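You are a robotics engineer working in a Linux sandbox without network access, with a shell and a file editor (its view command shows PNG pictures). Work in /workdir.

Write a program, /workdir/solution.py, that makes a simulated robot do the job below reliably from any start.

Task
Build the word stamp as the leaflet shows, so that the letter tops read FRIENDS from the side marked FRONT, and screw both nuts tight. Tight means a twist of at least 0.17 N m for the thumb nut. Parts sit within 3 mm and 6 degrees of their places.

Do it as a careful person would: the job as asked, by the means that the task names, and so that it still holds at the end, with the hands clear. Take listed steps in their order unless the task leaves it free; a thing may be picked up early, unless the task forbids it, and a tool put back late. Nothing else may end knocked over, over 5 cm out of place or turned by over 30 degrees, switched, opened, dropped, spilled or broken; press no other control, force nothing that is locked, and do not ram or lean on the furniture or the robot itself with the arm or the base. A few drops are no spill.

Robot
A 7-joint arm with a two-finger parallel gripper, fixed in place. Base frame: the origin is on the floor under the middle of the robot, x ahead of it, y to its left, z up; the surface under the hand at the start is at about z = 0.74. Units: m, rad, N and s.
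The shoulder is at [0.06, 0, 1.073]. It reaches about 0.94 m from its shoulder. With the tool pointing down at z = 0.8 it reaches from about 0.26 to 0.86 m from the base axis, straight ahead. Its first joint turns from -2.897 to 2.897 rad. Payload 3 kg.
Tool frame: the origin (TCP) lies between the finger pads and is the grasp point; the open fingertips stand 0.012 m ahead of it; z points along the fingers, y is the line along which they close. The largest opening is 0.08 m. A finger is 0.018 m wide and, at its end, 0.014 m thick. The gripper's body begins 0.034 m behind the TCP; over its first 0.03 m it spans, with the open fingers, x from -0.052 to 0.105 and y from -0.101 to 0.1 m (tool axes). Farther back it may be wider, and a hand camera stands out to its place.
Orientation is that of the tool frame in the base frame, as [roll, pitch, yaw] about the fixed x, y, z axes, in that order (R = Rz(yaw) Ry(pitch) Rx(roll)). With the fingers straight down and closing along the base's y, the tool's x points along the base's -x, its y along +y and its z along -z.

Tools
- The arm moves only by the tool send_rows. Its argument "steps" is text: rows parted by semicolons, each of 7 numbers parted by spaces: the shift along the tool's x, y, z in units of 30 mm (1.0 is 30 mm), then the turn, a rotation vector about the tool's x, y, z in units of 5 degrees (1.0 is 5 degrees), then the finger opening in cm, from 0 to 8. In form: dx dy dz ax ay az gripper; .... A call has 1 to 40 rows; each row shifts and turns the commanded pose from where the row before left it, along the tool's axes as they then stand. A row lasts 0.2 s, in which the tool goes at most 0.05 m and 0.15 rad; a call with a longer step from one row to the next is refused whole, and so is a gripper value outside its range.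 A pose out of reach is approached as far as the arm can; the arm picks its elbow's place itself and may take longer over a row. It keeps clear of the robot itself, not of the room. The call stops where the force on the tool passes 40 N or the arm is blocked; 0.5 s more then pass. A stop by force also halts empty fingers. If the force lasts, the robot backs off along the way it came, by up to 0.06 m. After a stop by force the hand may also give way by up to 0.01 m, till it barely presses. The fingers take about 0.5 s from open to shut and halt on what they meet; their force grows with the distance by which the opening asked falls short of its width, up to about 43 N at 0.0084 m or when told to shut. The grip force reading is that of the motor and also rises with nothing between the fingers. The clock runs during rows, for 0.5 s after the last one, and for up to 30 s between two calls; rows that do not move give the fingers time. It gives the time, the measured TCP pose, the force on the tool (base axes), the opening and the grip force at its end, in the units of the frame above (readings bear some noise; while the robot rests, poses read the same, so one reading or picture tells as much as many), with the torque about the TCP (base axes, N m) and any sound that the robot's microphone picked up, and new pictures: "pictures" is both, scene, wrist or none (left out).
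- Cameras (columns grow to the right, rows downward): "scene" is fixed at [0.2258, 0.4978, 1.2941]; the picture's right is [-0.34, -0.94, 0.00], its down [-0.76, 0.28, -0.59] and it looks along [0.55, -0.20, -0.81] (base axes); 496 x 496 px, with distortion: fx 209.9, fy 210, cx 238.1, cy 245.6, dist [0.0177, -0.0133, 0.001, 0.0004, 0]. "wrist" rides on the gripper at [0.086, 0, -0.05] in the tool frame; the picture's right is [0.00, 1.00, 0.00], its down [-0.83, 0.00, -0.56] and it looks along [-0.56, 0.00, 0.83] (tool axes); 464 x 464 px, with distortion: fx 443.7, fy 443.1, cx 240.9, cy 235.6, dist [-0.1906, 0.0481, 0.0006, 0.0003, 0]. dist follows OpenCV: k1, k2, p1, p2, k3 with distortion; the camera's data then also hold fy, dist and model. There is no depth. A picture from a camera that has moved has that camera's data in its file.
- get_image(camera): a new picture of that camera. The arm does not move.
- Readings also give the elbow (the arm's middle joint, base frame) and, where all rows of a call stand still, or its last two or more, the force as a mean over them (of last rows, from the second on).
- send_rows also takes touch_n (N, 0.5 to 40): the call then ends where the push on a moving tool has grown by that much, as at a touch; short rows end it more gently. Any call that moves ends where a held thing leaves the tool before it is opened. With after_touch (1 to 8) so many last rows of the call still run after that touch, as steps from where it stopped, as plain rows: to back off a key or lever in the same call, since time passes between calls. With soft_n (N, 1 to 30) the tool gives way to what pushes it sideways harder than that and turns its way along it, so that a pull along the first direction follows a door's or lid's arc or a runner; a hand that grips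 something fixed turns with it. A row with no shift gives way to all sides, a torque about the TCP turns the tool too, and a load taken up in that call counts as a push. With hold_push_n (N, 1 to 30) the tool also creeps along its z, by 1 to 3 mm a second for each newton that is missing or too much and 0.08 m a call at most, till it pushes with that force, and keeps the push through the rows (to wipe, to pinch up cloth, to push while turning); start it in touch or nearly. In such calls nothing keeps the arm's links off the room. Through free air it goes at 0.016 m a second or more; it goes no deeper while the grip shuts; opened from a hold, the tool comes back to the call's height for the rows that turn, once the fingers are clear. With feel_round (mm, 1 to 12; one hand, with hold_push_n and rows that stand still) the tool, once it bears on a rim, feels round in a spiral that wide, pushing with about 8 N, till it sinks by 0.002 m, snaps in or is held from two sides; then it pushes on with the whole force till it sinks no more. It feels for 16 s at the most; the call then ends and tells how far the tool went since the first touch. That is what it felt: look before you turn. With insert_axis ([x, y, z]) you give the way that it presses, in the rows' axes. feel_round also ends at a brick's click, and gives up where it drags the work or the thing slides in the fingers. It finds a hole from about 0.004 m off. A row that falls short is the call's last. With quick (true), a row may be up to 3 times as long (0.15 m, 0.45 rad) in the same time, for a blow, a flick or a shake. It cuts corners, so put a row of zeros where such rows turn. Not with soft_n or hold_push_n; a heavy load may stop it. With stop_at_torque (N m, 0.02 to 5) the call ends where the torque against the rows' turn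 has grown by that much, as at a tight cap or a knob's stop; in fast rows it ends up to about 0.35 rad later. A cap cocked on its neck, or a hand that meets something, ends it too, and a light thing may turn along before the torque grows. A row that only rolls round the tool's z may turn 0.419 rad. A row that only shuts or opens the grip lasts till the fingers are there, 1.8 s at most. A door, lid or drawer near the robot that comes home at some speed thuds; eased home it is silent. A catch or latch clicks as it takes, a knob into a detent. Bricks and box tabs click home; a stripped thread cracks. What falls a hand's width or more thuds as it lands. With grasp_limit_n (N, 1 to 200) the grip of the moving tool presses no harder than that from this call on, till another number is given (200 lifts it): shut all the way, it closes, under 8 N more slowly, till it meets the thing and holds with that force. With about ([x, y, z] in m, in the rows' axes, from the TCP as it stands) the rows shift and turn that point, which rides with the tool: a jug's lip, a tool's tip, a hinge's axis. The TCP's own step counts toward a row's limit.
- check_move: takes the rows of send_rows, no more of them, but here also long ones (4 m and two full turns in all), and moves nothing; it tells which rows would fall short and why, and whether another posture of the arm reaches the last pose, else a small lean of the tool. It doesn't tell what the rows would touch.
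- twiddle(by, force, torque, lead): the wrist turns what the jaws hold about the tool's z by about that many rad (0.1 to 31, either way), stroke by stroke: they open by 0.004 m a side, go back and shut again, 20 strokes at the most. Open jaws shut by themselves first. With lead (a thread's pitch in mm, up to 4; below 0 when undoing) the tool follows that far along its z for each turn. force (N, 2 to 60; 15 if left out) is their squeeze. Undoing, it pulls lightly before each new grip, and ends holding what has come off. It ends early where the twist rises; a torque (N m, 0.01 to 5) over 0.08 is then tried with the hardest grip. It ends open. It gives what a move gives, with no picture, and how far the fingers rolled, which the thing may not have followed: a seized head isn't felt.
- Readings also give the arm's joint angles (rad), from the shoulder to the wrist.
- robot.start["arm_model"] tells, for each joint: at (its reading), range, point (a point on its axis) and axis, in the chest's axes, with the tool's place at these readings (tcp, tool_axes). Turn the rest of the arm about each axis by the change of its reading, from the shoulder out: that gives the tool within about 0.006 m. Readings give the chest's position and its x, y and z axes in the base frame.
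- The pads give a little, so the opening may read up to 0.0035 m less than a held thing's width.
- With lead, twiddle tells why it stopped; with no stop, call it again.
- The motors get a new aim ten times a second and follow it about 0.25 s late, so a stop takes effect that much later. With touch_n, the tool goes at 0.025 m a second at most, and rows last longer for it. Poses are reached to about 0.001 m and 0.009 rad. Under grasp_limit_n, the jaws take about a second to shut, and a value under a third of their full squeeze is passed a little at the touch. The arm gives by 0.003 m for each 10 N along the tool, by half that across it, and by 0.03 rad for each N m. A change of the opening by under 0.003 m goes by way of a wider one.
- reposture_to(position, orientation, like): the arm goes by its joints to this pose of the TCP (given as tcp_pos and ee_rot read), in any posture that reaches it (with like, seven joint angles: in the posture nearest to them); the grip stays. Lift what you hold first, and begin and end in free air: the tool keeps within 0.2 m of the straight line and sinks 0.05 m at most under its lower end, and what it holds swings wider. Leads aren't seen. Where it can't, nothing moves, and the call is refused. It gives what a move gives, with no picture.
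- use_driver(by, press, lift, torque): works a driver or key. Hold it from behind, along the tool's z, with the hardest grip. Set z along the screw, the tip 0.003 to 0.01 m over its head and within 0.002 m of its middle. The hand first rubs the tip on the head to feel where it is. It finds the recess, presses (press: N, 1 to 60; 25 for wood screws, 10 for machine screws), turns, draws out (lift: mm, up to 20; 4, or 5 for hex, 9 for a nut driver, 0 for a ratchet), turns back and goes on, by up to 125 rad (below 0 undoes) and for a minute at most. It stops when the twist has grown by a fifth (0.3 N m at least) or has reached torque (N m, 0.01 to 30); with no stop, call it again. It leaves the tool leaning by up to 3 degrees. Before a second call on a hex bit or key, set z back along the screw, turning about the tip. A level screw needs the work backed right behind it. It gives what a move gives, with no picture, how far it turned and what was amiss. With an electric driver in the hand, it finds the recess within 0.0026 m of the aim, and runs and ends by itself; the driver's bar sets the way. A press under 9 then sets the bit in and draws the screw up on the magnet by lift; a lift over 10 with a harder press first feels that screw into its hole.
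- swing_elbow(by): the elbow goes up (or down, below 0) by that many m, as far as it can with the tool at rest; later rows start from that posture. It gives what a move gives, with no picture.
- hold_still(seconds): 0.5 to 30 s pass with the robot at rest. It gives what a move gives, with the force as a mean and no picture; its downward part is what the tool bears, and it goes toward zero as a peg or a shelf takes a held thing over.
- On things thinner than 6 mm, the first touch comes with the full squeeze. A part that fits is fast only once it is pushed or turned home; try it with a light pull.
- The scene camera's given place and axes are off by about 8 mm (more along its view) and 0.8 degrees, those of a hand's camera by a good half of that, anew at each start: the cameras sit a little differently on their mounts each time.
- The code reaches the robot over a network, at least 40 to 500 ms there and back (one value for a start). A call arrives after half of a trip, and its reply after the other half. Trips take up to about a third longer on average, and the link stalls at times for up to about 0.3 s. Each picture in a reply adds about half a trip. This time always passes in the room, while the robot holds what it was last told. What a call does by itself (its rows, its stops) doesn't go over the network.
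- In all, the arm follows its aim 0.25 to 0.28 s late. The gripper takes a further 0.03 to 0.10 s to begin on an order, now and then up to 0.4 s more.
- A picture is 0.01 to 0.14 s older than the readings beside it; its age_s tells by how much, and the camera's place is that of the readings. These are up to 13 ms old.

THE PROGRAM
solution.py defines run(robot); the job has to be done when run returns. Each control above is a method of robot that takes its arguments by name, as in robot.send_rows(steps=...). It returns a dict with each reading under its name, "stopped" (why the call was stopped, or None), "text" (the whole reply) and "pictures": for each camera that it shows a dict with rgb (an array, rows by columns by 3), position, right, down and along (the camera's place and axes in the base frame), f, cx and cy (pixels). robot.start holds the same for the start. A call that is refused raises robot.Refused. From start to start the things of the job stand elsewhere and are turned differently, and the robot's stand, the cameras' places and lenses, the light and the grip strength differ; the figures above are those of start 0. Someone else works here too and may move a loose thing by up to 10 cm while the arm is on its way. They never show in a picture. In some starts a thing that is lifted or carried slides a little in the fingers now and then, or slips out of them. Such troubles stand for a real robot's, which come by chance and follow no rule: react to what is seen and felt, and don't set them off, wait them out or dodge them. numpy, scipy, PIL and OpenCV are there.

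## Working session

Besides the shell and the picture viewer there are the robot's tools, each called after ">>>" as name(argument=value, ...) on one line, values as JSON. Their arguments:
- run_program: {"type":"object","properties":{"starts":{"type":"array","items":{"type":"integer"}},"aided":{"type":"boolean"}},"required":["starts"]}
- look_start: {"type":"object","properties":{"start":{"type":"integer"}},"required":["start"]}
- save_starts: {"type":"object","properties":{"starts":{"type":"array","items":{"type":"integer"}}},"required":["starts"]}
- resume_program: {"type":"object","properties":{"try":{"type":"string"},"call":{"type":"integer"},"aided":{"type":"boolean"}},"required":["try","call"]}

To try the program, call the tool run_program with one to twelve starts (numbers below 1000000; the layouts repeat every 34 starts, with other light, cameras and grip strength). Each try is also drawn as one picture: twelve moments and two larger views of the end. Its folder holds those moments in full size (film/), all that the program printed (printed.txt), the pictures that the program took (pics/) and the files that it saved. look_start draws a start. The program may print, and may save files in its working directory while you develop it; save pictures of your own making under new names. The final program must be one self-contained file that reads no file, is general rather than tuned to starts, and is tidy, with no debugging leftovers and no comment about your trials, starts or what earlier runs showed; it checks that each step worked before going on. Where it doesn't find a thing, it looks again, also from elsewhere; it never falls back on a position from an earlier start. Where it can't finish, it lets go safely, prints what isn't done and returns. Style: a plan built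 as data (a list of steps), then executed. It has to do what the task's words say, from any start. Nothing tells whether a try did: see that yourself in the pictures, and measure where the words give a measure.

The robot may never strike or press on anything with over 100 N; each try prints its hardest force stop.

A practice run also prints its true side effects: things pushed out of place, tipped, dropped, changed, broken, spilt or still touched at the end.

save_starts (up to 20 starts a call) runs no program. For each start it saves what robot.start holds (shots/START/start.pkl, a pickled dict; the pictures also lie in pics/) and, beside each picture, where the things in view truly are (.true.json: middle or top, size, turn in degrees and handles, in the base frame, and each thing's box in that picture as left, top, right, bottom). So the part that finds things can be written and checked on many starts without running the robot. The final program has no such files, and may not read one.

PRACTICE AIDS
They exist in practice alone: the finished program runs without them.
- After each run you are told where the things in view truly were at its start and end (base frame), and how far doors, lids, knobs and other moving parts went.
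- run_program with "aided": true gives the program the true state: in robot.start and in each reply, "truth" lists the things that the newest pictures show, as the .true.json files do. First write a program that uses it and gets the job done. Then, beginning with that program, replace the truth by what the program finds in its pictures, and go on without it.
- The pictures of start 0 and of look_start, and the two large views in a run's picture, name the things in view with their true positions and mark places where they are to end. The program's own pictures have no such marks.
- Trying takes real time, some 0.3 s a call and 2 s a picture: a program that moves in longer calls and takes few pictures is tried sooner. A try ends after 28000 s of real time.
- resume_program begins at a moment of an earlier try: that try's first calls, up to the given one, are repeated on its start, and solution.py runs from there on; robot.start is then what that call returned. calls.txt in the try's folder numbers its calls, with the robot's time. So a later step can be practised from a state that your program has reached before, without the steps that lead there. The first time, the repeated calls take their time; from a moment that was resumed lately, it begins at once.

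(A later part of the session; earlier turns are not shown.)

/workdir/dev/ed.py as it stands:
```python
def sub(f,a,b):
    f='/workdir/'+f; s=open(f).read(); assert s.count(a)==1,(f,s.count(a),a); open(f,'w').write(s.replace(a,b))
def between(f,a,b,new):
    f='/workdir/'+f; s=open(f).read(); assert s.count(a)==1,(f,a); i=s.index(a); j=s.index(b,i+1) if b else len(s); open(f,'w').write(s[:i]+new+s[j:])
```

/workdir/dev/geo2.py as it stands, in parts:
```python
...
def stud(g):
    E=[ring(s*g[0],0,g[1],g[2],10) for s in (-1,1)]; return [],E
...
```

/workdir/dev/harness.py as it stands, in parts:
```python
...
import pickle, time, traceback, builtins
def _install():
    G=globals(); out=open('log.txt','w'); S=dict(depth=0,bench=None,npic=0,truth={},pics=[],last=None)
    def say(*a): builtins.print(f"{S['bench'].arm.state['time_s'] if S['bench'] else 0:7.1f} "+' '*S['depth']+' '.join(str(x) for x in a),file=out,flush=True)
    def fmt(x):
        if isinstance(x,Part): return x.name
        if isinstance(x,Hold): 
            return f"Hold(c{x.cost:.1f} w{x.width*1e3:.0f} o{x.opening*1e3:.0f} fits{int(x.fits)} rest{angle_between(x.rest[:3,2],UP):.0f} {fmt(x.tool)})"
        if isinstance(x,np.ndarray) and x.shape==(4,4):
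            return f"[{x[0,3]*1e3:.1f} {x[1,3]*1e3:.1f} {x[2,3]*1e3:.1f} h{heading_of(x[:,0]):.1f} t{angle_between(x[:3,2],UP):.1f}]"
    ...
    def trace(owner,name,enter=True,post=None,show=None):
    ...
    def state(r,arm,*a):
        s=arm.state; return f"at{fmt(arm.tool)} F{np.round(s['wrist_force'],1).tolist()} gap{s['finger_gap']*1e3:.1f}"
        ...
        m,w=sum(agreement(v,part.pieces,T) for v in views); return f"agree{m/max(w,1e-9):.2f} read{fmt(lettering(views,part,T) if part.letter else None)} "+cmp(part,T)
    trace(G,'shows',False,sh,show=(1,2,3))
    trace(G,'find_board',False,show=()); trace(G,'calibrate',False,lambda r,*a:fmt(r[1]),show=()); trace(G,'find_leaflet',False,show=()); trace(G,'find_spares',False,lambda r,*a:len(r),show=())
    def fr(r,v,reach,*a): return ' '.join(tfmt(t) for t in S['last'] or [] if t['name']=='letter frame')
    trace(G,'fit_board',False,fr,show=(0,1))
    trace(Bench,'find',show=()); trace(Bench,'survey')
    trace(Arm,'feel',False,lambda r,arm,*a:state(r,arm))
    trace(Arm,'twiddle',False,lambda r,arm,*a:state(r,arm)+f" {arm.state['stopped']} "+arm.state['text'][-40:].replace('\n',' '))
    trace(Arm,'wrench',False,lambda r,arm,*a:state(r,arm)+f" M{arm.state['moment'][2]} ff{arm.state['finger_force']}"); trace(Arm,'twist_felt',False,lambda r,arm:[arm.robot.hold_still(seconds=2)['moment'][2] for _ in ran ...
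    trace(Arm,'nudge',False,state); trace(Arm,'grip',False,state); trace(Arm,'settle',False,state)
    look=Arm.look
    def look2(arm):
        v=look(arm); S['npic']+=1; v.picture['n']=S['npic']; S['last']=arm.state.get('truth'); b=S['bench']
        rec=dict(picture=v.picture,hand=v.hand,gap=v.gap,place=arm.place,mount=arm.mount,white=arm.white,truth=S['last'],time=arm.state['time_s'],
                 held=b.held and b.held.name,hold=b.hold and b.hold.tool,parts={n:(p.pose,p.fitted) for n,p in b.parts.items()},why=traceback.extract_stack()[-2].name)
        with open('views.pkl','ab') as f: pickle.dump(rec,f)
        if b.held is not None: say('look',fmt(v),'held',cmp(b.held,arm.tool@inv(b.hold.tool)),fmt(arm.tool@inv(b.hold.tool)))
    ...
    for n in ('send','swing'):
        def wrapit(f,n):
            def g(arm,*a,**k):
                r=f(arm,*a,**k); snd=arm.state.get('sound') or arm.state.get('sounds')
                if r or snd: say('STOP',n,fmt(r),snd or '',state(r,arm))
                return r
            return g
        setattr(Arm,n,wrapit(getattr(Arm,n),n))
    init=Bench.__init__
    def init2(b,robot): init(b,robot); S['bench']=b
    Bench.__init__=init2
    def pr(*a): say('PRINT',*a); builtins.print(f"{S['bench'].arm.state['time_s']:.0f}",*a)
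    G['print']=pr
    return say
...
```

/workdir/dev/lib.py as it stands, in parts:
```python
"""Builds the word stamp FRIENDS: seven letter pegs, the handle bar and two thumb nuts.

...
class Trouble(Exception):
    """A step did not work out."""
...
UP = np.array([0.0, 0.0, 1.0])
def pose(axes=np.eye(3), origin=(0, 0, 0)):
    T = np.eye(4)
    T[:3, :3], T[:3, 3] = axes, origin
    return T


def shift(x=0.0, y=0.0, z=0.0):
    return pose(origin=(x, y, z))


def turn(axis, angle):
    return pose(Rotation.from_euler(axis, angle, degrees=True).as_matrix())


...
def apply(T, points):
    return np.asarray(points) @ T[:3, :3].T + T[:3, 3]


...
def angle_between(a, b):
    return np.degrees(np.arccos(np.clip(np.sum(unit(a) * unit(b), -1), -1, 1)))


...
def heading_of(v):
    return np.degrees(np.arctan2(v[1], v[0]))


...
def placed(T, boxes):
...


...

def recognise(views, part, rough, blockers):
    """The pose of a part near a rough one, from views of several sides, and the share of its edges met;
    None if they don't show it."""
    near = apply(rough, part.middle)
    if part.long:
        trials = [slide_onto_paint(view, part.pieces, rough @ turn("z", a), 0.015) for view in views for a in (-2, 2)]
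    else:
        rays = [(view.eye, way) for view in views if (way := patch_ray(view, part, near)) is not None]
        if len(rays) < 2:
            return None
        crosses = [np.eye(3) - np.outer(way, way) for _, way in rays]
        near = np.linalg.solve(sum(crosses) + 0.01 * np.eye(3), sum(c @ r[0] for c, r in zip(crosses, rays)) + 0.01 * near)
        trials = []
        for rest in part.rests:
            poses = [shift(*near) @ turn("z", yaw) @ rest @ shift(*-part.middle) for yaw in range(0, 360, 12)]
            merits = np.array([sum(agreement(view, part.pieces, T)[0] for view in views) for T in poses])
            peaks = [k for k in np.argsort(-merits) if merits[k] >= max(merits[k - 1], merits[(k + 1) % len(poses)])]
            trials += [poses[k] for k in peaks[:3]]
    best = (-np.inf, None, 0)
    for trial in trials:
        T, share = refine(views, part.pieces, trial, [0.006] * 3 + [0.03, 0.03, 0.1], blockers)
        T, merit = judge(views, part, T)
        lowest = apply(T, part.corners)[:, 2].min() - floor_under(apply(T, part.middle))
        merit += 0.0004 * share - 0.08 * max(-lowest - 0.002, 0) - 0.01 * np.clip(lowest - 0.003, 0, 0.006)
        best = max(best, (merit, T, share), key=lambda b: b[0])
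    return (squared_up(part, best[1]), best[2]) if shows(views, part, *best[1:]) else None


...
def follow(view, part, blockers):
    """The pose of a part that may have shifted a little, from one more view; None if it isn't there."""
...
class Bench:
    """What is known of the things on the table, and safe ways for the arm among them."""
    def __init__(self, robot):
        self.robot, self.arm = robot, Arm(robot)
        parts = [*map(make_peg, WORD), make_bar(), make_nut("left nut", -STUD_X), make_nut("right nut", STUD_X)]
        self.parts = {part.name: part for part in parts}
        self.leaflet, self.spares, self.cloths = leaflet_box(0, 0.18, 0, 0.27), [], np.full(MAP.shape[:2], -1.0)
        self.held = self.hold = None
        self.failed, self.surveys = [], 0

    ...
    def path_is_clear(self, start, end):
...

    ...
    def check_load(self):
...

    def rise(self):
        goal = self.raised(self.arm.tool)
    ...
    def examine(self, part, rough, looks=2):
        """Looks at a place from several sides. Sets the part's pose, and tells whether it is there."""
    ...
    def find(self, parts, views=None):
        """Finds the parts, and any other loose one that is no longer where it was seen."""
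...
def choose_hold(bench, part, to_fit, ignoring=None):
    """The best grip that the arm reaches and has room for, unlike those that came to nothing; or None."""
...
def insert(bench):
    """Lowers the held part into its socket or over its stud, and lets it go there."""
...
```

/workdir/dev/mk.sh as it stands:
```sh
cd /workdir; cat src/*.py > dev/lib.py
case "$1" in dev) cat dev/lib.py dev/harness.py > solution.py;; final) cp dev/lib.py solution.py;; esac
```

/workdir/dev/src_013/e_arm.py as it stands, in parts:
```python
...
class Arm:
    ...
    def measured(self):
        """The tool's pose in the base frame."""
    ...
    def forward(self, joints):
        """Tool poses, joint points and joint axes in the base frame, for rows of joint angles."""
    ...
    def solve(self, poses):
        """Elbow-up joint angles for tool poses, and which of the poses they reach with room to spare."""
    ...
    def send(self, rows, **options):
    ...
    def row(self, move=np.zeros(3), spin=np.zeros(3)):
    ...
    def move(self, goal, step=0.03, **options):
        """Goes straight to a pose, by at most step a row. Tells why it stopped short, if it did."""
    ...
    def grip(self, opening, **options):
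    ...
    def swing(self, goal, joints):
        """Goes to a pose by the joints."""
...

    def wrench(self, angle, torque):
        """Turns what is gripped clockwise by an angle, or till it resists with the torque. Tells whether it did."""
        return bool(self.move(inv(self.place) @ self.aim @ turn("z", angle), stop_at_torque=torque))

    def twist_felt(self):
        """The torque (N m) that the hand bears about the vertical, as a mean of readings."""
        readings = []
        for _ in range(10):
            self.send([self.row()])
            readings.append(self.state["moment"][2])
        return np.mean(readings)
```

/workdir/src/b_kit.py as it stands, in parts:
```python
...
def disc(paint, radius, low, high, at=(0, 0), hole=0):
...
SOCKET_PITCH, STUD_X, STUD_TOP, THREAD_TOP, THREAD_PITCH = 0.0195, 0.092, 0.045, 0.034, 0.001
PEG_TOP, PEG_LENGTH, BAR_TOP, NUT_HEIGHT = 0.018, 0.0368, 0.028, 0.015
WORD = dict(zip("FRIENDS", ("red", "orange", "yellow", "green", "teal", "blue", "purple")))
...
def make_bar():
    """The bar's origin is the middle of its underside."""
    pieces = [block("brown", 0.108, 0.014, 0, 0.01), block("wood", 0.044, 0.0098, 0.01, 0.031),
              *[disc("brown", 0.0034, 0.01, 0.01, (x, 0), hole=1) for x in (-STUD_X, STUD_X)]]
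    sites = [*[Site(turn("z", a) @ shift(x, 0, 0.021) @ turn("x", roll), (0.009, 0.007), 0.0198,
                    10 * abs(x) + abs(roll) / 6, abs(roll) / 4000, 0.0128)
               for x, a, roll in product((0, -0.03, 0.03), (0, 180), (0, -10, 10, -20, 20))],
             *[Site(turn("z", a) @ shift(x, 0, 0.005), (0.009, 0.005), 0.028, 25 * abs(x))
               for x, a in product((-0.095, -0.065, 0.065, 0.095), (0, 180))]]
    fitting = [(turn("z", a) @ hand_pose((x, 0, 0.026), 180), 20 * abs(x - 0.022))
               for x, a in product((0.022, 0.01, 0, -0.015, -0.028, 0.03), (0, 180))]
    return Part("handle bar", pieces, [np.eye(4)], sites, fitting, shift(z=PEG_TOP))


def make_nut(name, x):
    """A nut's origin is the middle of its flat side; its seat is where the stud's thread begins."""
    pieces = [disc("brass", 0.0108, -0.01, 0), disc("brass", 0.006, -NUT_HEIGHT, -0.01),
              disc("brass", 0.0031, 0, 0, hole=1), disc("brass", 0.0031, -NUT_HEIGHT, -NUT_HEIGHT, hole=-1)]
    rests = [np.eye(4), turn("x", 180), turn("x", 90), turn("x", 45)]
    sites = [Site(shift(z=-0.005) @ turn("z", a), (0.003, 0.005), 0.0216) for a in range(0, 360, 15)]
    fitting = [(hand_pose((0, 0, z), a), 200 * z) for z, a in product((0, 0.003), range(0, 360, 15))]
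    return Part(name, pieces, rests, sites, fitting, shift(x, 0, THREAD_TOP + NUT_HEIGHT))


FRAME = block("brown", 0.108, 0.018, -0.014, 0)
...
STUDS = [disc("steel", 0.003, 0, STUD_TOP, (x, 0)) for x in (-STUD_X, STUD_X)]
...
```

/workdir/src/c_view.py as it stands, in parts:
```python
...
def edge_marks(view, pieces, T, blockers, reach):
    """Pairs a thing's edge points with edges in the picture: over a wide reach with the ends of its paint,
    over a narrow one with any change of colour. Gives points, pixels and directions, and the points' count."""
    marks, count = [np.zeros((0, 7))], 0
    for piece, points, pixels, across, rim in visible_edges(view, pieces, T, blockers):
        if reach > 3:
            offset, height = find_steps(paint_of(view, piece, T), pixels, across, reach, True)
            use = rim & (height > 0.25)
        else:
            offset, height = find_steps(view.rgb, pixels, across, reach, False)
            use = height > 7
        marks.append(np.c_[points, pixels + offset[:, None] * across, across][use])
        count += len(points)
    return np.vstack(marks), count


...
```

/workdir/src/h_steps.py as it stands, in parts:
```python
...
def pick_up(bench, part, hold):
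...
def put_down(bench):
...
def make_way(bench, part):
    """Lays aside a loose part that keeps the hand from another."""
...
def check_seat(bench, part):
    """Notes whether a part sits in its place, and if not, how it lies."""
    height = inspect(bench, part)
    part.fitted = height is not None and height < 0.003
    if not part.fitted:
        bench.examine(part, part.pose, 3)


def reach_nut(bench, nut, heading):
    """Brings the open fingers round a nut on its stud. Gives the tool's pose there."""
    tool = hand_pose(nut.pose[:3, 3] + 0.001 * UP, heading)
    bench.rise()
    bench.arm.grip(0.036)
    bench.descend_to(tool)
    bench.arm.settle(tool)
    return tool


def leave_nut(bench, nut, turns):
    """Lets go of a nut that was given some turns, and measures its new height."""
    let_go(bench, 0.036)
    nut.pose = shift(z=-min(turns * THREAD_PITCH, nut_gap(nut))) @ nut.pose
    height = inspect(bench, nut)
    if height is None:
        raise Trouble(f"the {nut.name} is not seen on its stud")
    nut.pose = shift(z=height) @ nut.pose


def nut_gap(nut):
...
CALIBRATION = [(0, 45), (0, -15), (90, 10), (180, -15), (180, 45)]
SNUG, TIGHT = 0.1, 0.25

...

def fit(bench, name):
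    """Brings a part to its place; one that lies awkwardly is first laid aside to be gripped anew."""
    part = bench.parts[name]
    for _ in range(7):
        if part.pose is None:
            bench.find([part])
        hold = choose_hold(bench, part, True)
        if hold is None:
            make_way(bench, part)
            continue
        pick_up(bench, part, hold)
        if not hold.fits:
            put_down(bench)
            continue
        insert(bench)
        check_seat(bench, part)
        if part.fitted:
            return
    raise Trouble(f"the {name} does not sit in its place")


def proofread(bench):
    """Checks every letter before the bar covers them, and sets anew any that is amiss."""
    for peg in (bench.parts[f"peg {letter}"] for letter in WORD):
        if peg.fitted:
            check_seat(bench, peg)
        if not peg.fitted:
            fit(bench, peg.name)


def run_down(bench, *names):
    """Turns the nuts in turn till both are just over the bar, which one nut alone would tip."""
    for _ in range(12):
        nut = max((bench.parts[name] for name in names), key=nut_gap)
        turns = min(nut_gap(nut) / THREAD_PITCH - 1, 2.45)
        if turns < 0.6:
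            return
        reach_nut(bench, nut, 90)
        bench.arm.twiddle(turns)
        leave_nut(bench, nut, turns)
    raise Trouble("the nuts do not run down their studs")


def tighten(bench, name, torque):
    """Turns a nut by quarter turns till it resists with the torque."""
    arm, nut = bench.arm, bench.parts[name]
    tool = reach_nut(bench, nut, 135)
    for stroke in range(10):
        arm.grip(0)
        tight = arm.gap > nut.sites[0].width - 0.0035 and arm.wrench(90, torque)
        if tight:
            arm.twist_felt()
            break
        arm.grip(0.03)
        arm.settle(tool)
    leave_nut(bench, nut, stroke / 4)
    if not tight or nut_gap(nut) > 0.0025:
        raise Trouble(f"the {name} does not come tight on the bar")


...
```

View /workdir/dev/a.png

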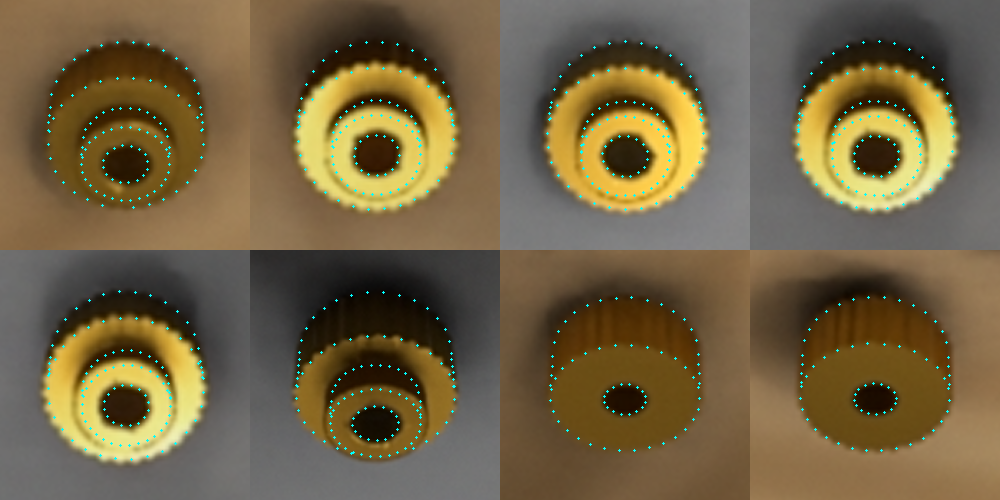

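```bash
cd /workdir/dev; python3 - <<'E'
from ed import *
sub('src/b_kit.py','disc("brass", 0.006, -NUT_HEIGHT, -0.01)','disc("brass", 0.0066, -NUT_HEIGHT, -0.01)')
sub('src/c_view.py','''            use = rim & (height > 0.25)
''','''            use = rim & (height > 0.25) & (piece is pieces[0] or piece.paint != pieces[0].paint)
''')
E
cd ..; sh dev/mk.sh; cd dev; python3 t_nut.py; cat > t_rec.py <<'E'
# re-run the logged recognise / follow calls
import sys,re; sys.path.insert(0,'/workdir/dev')
import lib,data,numpy as np
from lib import *
what=sys.argv[1]; out=[]
for run in sys.argv[2:]:
    V=data.views(run,lib); parts={p.name:p for p in [*map(make_peg,WORD),make_bar(),make_nut('left nut',-STUD_X),make_nut('right nut',STUD_X)]}
    for l in open(f'/workdir/runs/{run}/log.txt'):
        l=re.sub(' +',' ',l)
        m=re.search(r'< recognise \((.*?)\) (.*?) \[(\S+) (\S+) (\S+) h(\S+) t(\S+)\] = (.*)',l) or re.search(r'< follow (v\d+) (.*?) = ()()()()()(.*)',l)
        if not m or not re.search(what,m[2]): continue
        views=[V[int(x[1:])] for x in m[1].split()]; part=parts[m[2]]; r=views[-1].rec
        bl=[FRAME.box,*[s.box for s in STUDS]]+[b for k,(T,f) in r['parts'].items() if T is not None and k!=part.name for b in placed(T,parts[k].shape)]
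        if m[3]:
            rough=shift(*[float(m[k])/1e3 for k in (3,4,5)])@turn('z',float(m[6]))@turn('x',float(m[7])); T,s=recognise(views,part,rough,bl) or (None,0)
        else: part.pose=r['parts'][part.name][0]; T,s=follow(views[0],part,bl),0
        key='handle bar' if part.long else part.pieces[0].paint+' letter peg' if part.letter else 'thumb nut'
        old='None' not in m[8][:6]
        if T is None:
            if old: print(run,m[1],m[2],'LOST',m[8][:80])
            out.append((bool(m[3]),np.nan,0,old)); continue
        c=apply(T,(0,0,-0.0184) if part.letter else (0,0,0.016) if part.long else (0,0,-0.0075))
        ts=[t for v in views for t in v.rec['truth'] if t['name']==key]
        e,t=min([(norm(apply(inv(r['place']),t['centre'])-c)*1e3,t) for t in ts],key=lambda x:x[0],default=(99,{}))
        if e>2.6 or abs(t.get('tilt',0)-angle_between(T[:3,2],UP))>8: print(run,m[1],m[2],'ERR',round(e,1),'share',round(s,2),'tilt',angle_between(T[:3,2],UP).round(),t.get('tilt'))
        out.append((bool(m[3]),e,s,old))
out=np.array(out,float)
for k in (1,0):
    o=out[out[:,0]==k]; ok=np.isfinite(o[:,1]); print('recognise' if k else 'follow',len(o),'found',ok.sum(),'before',o[:,3].sum(),'err',np.percentile(o[ok,1],[50,90,100]).round(1),'share',np.percentile(o[ok,2],[0,5,20,50]).round(2))
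E
OMP_NUM_THREADS=1 python3 t_rec.py nut $(cd ../runs; ls -d 013* 011*) & OMP_NUM_THREADS=1 python3 t_rec.py 'peg [EI]|bar' $(cd ../runs; ls -d 013*) > rec2.txt; wait; cat rec2.txt
```

```text
(135, 136) up 0 (np.float64(-1.0), array([ 0.0001,  0.0001, -0.0001]), np.float64(0.8739130434782608))
    0 0.73 [-0.     -0.0001 -0.0047] 0.00032789652551482127
    180 0.87 [ 0.      0.     -0.0001] 0.00035722834821309287
(139, 140) up 0 (np.float64(-1.0), array([ 0.0003, -0.0004,  0.0007]), np.float64(0.7695652173913043))
    0 0.72 [ 0.0004 -0.0004 -0.004 ] 0.00025998635994801765
    180 0.73 [ 0.0002 -0.0004  0.0007] 0.00028740518190596915
(140, 141) up 0 (np.float64(-1.0), array([ 0.0005, -0.0005,  0.0008]), np.float64(0.7272727272727273))
    0 0.67 [ 0.0006 -0.0006 -0.0042] 0.000270433163064491
    180 0.73 [ 0.0005 -0.0006  0.0007] 0.0003072102830562899
(125, 126) up 1 (np.float64(1.0), array([ 0.0004, -0.0005,  0.0004]), np.float64(0.9343065693430657))
    0 0.93 [ 0.0004 -0.0004  0.0004] 0.00035223778593999845
    180 0.5 [ 0.0003 -0.0005  0.0051] 0.0003521988565232835
013_start103 v29 v30 left nut LOST ([-4.1 -49.9 5.4 h-158.1 t95.3] 0.4947) c[-1.3, -56.8, 6.1] T<198.8 -39.4 -22.4 
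013_start103 v33 v34 right nut LOST ([-3.9 -49.9 5.5 h-161.8 t96.0] 0.5000) c[-1.6, -57.0, 6.3] T<198.8 -39.4 -22.4 
013_start130 v141 right nut ERR 4.2 share 0 tilt 0.0 180
recognise 70 found 46 before 47.0 err [1.2 1.5 2. ] share [0.76 0.85 0.88 0.9 ]
follow 45 found 42 before 41.0 err [1.2 1.8 4.2] share [0. 0. 0. 0.]
013_start105 v70 v71 peg I ERR 4.2 share 0.58 tilt 90.0 90
recognise 74 found 68 before 68.0 err [1.1 1.8 4.2] share [0.58 0.74 0.8  0.86]
follow 57 found 57 before 57.0 err [1.3 1.9 2.4] share [0. 0. 0. 0.]
```

```bash
cd /workdir/dev; python3 - <<'E'
from ed import *
between('src/e_arm.py','    def wrench(self, angle, torque):',None,'''    def wrench(self, angle, torque):
        """Turns what is gripped clockwise, bit by bit, by an angle or till it resists with the torque.
        Tells whether it does."""
        for _ in range(angle // 15):
            stopped = self.move(inv(self.place) @ self.aim @ turn("z", 15), stop_at_torque=0.4)
            if stopped or (self.twist_felt(2) > torque - 0.05 and self.twist_felt(12) > torque):
                return True
        return False

    def twist_felt(self, count):
        """The torque (N m) that the resting hand bears about the vertical, as a mean of readings."""
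        readings = []
        for _ in range(count):
            self.send([self.row()])
            readings.append(self.state["moment"][2])
        return np.mean(readings)


''')
sub('src/h_steps.py','''        if tight:
            arm.twist_felt()
            break
''','''        if tight:
            break
''')
sub('src/h_steps.py','SNUG, TIGHT = 0.1, 0.25','SNUG, TIGHT = 0.08, 0.21')
sub('src/h_steps.py','part.fitted = height is not None and height < 0.003','part.fitted = height is not None and -0.006 < height < 0.003')
sub('src/h_steps.py','''def reach_nut(bench, nut, heading):''','''def is_home(part):
    """Whether a part was found in its place; a nut may have gone down its stud."""
    x, y, z = (part.pose - part.seat)[:3, 3]
    aligned = angle_between(part.pose[:3, 2], UP) < 5 and (not part.letter or part.pose[0, 0] > 0.9)
    return aligned and np.hypot(x, y) < 0.0025 and z < 0.003


def reach_nut(bench, nut, heading):''')
sub('src/h_steps.py','''    if height is None:
        raise Trouble(f"the {nut.name} is not seen on its stud")
''','''    if height is None:
        nut.fitted = False
        bench.examine(nut, nut.pose, 3)
        raise Trouble(f"the {nut.name} is not seen on its stud")
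''')
between('src/h_steps.py','def fit(bench, name):','def proofread','''def fit(bench, name):
    """Brings a part to its place; one that lies awkwardly is first laid aside to be gripped anew."""
    part = bench.parts[name]
    for _ in range(8):
        if part.fitted:
            return
        if part.pose is None:
            bench.find([part])
        if is_home(part):
            part.pose, part.fitted = shift(z=(part.pose - part.seat)[2, 3]) @ part.seat, True
        elif (hold := choose_hold(bench, part, True)) is None:
            make_way(bench, part)
        elif hold.fits:
            pick_up(bench, part, hold)
            insert(bench)
            check_seat(bench, part)
        else:
            pick_up(bench, part, hold)
            put_down(bench)
    raise Trouble(f"the {name} does not sit in its place")


''')
sub('src/h_steps.py','''        if not peg.fitted:
            fit(bench, peg.name)
''','''        fit(bench, peg.name)
''')
sub('src/h_steps.py','''    for _ in range(12):
        nut = max(''','''    for name in names:
        fit(bench, name)
    for _ in range(12):
        nut = max(''')
sub('src/h_steps.py','''    arm, nut = bench.arm, bench.parts[name]
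    tool = reach_nut''','''    arm, nut = bench.arm, bench.parts[name]
    fit(bench, name)
    tool = reach_nut''')
sub('dev/harness.py',"trace(Arm,'twist_felt',False,lambda r,arm:[arm.robot.hold_still(seconds=2)['moment'][2] for _ in range(3)])","trace(Arm,'twist_felt',False,lambda r,arm,n:f'h{heading_of(arm.tool[:,0]):.0f}')")
sub('dev/harness.py',"    init=Bench.__init__\n","""    if DROPS:
        travel=Bench.travel; left={}
        def travel2(b,goal):
            rng=S.setdefault('rng',np.random.default_rng(int(b.robot.start['pictures']['wrist']['rgb'].sum())))
            if b.held is not None:
                kind='peg' if b.held.letter else b.held.name; left.setdefault(kind,DROPS.get(kind,0))
                if left[kind]>0 and rng.random()<(0.25 if kind=='peg' else 0.8):
                    left[kind]-=1; b.rise(); arm=b.arm; q=arm.joints+(arm.solve([goal])[0][0]-arm.joints)*rng.uniform(0.1,1)
                    T=inv(arm.place)@arm.forward(q[None])[0][0]
                    if b.path_is_clear(arm.joints,q):
                        try: arm.swing(T,q)
                        except b.robot.Refused: pass
                    say('DROP',b.held.name,fmt(arm.tool@inv(b.hold.tool))); v=rng.normal(0,0.012,3)*[1,1,0]; arm.opening=0.06
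                    arm.send([arm.row(v,[0,0,rng.normal(0,0.05)])]*3); arm.aim=arm.measured(); arm.grip(0); b.check_load()
            return travel(b,goal)
        Bench.travel=travel2
    init=Bench.__init__
""")
sub('dev/harness.py',"def _install():","DROPS={'peg':1,'handle bar':2,'left nut':1,'right nut':1}\ndef _install():")
E
cd ..; sh dev/mk.sh dev; cd dev; sed -n 1,200p dry.py | head -70; (OMP_NUM_THREADS=1 timeout 500 python3 dry.py 0 2>&1 | tail -5)
```

```text
from sim import *
import copy, builtins
class Fake:
    class Refused(Exception): pass
    def __init__(s,n,shake=0):
        s.w=setup(n); s.start=s.w.robot.start; s.kin=s.w.arm; s.P=s.w.arm.place; s.T=s.kin.measured(); s.q=s.kin.joints; s.gap=0.08; s.held=None; s.t=0; s.n=n; s.picks=[]
        rng=np.random.default_rng(n+1000*shake)
        for i,p in enumerate(s.w.parts.values()):
            if p.pose is None: p.pose=shift(0.2+0.07*(i%2),-0.04 if not p.letter else -0.16-0.05*i,0)@resting(p,UP); p.pose=shift(z=floor_under(p.pose[:3,3]))@p.pose
        if shake:
            for p in s.w.parts.values():
                if rng.random()<0.4:
                    for _ in range(50):
                        T=shift(*(p.pose[:2,3]+rng.uniform(-0.07,0.07,2)))@turn('z',rng.uniform(0,360) if not p.long else heading_of(p.pose[:,0])+rng.uniform(-30,30))@p.rests[rng.integers(len(p.rests))]
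                        T=shift(z=floor_under(T[:3,3])-apply(T,p.corners)[:,2].min())@T
                        if distance(skin(placed(T,p.shape),0.005),swollen(s.w.obstacles(p),0.0)+[(B@shift(z=0.01),h+[0,0,0.01]) for B,h in FIXTURES])>0.006 and norm(apply(s.P,T[:3,3])[:2])<0.9: p.pose=T; break
    def reply(s,pic=False):
        C=s.T@CAMERA; r=dict(tcp_pos=s.T[:3,3].tolist(),ee_rot=Rotation.from_matrix(s.T[:3,:3]).as_euler('xyz'),finger_gap=s.gap,stopped=None,time_s=s.t,moment=[0,0,0.25]); r['joint angles']=s.q
        if s.held: s.held.pose=inv(s.P)@s.T@s.grasp
        r['pictures']={'wrist':dict(s.start['pictures']['wrist'],position=C[:3,3],right=C[:3,0],down=C[:3,1],along=C[:3,2]),'scene':s.start['pictures']['scene']}
        return r
    def get_image(s,camera): return s.reply()
    def reposture_to(s,position,orientation,like):
        s.T=pose(Rotation.from_euler('xyz',orientation).as_matrix(),position); s.q=np.array(like); s.t+=3; return s.reply()
    def twiddle(s,by,lead,torque):
        tool=inv(s.P)@s.T; nut=min(s.w.parts.values(),key=lambda p:norm((p.pose-tool)[:3,3])); d=min(by/2/np.pi*0.001,nut_gap(nut)+0.0005); nut.pose=shift(z=-d)@nut.pose
        s.t+=by*4; r=s.reply(); r['stopped']='rose to the torque' if nut_gap(nut)<-0.00049 else None; return r
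    def send_rows(s,steps,**k):
        for row in steps.split(';'):
            v=np.array(row.split(),float); s.T=s.T@twist([*v[:3]*0.03,*np.radians(v[3:6]*5)]); s.t+=0.2
        s.t+=0.8; tool=inv(s.P)@s.T
        if 'stop_at_torque' in k: return dict(s.reply(),stopped='torque')
        if v[6]==0 and s.held is None and B.parts['right nut'].fitted: s.gap=0.021; return s.reply()
        if abs(v[:6]).max()>0:
            q,ok=s.kin.solve([tool]); s.q=q[0]
            if not ok[0]: print('  unreachable row',tool[:3,3],q[0])
            r=distance(apply(tool,hand_points(round(s.gap,3))),[*FIXTURES,TABLE,BOARD,*s.w.spares]+[b for p in s.w.parts.values() if p.pose is not None and p is not s.held for b in p.boxes()])
            if r<=0: print('  touch at',tool[:3,3],'gap',round(s.gap,3),'holding',s.held and s.held.name)
        if v[6]==0 and s.held is None:
            p=min(s.w.parts.values(),key=lambda p:distance(tool[None,:3,3],p.boxes())); s.held=p; s.grasp=inv(tool)@p.pose
            s.gap=B.parts[p.name].pose is None and HOLD[0].width; s.picks.append(p.name[-1] if p.letter else p.name[0])
        elif v[6]>0:
            if s.held:
                p=s.held; s.held=None; p.pose=tool@s.grasp
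                if norm((p.pose-p.seat)[:3,3])<0.004: p.pose[2,3]=p.seat[2,3]
                else: p.pose=shift(z=floor_under(p.pose[:3,3])-apply(p.pose,p.corners)[:,2].min())@p.pose
            s.gap=v[6]/100
        return s.reply()
HOLD=[None]
def dry(n,shake=0):
    global B
    R=Fake(n,shake); W=R.w.parts
    lib.find_board=lambda v,z:(R.P,0.4); lib.white_point=lambda v:np.ones(3); lib.fit_board=lambda *a:(np.eye(4),0.9); lib.calibrate=lambda v,p,m,s:(p,m,0.9)
    lib.find_leaflet=lambda v:R.w.leaflet; lib.find_cloths=lambda v:R.w.cloths; lib.find_spares=lambda v:R.w.spares
    lib.sightings=lambda p,v,t:[W[p.name].pose]; lib.recognise=lambda v,p,r,b:(W[p.name].pose,0.9); lib.follow=lambda v,p,b:W[p.name].pose
    lib.agreement=lambda *a:np.ones(2); lib.shows=lambda *a:True
    lib.refine=lambda v,pieces,T,*a,**k:(next(W[p.name].pose for p in B.parts.values() if p.pieces is pieces),0.9)
    init=Bench.__init__; pu=lib.pick_up
    def i2(b,r):
        global B
        init(b,r); B=b
    def pu2(b,p,h): HOLD[0]=h; return pu(b,p,h)
    Bench.__init__=i2; lib.pick_up=pu2; t0=time.time()
    lib.print=lambda m: None if m.startswith('The stamp') else print('  ',m)
    try: lib.run(R)
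    finally: Bench.__init__=init; lib.pick_up=pu
    print(n,shake,''.join(R.picks),f'sim {R.t:.0f}s cpu {time.time()-t0:.0f}s',flush=True)
if __name__=='__main__':
    for a in sys.argv[1:]: dry(*map(int,a.split(':')))
0 0 FRIIENDDShlr sim 1055s cpu 51s
```

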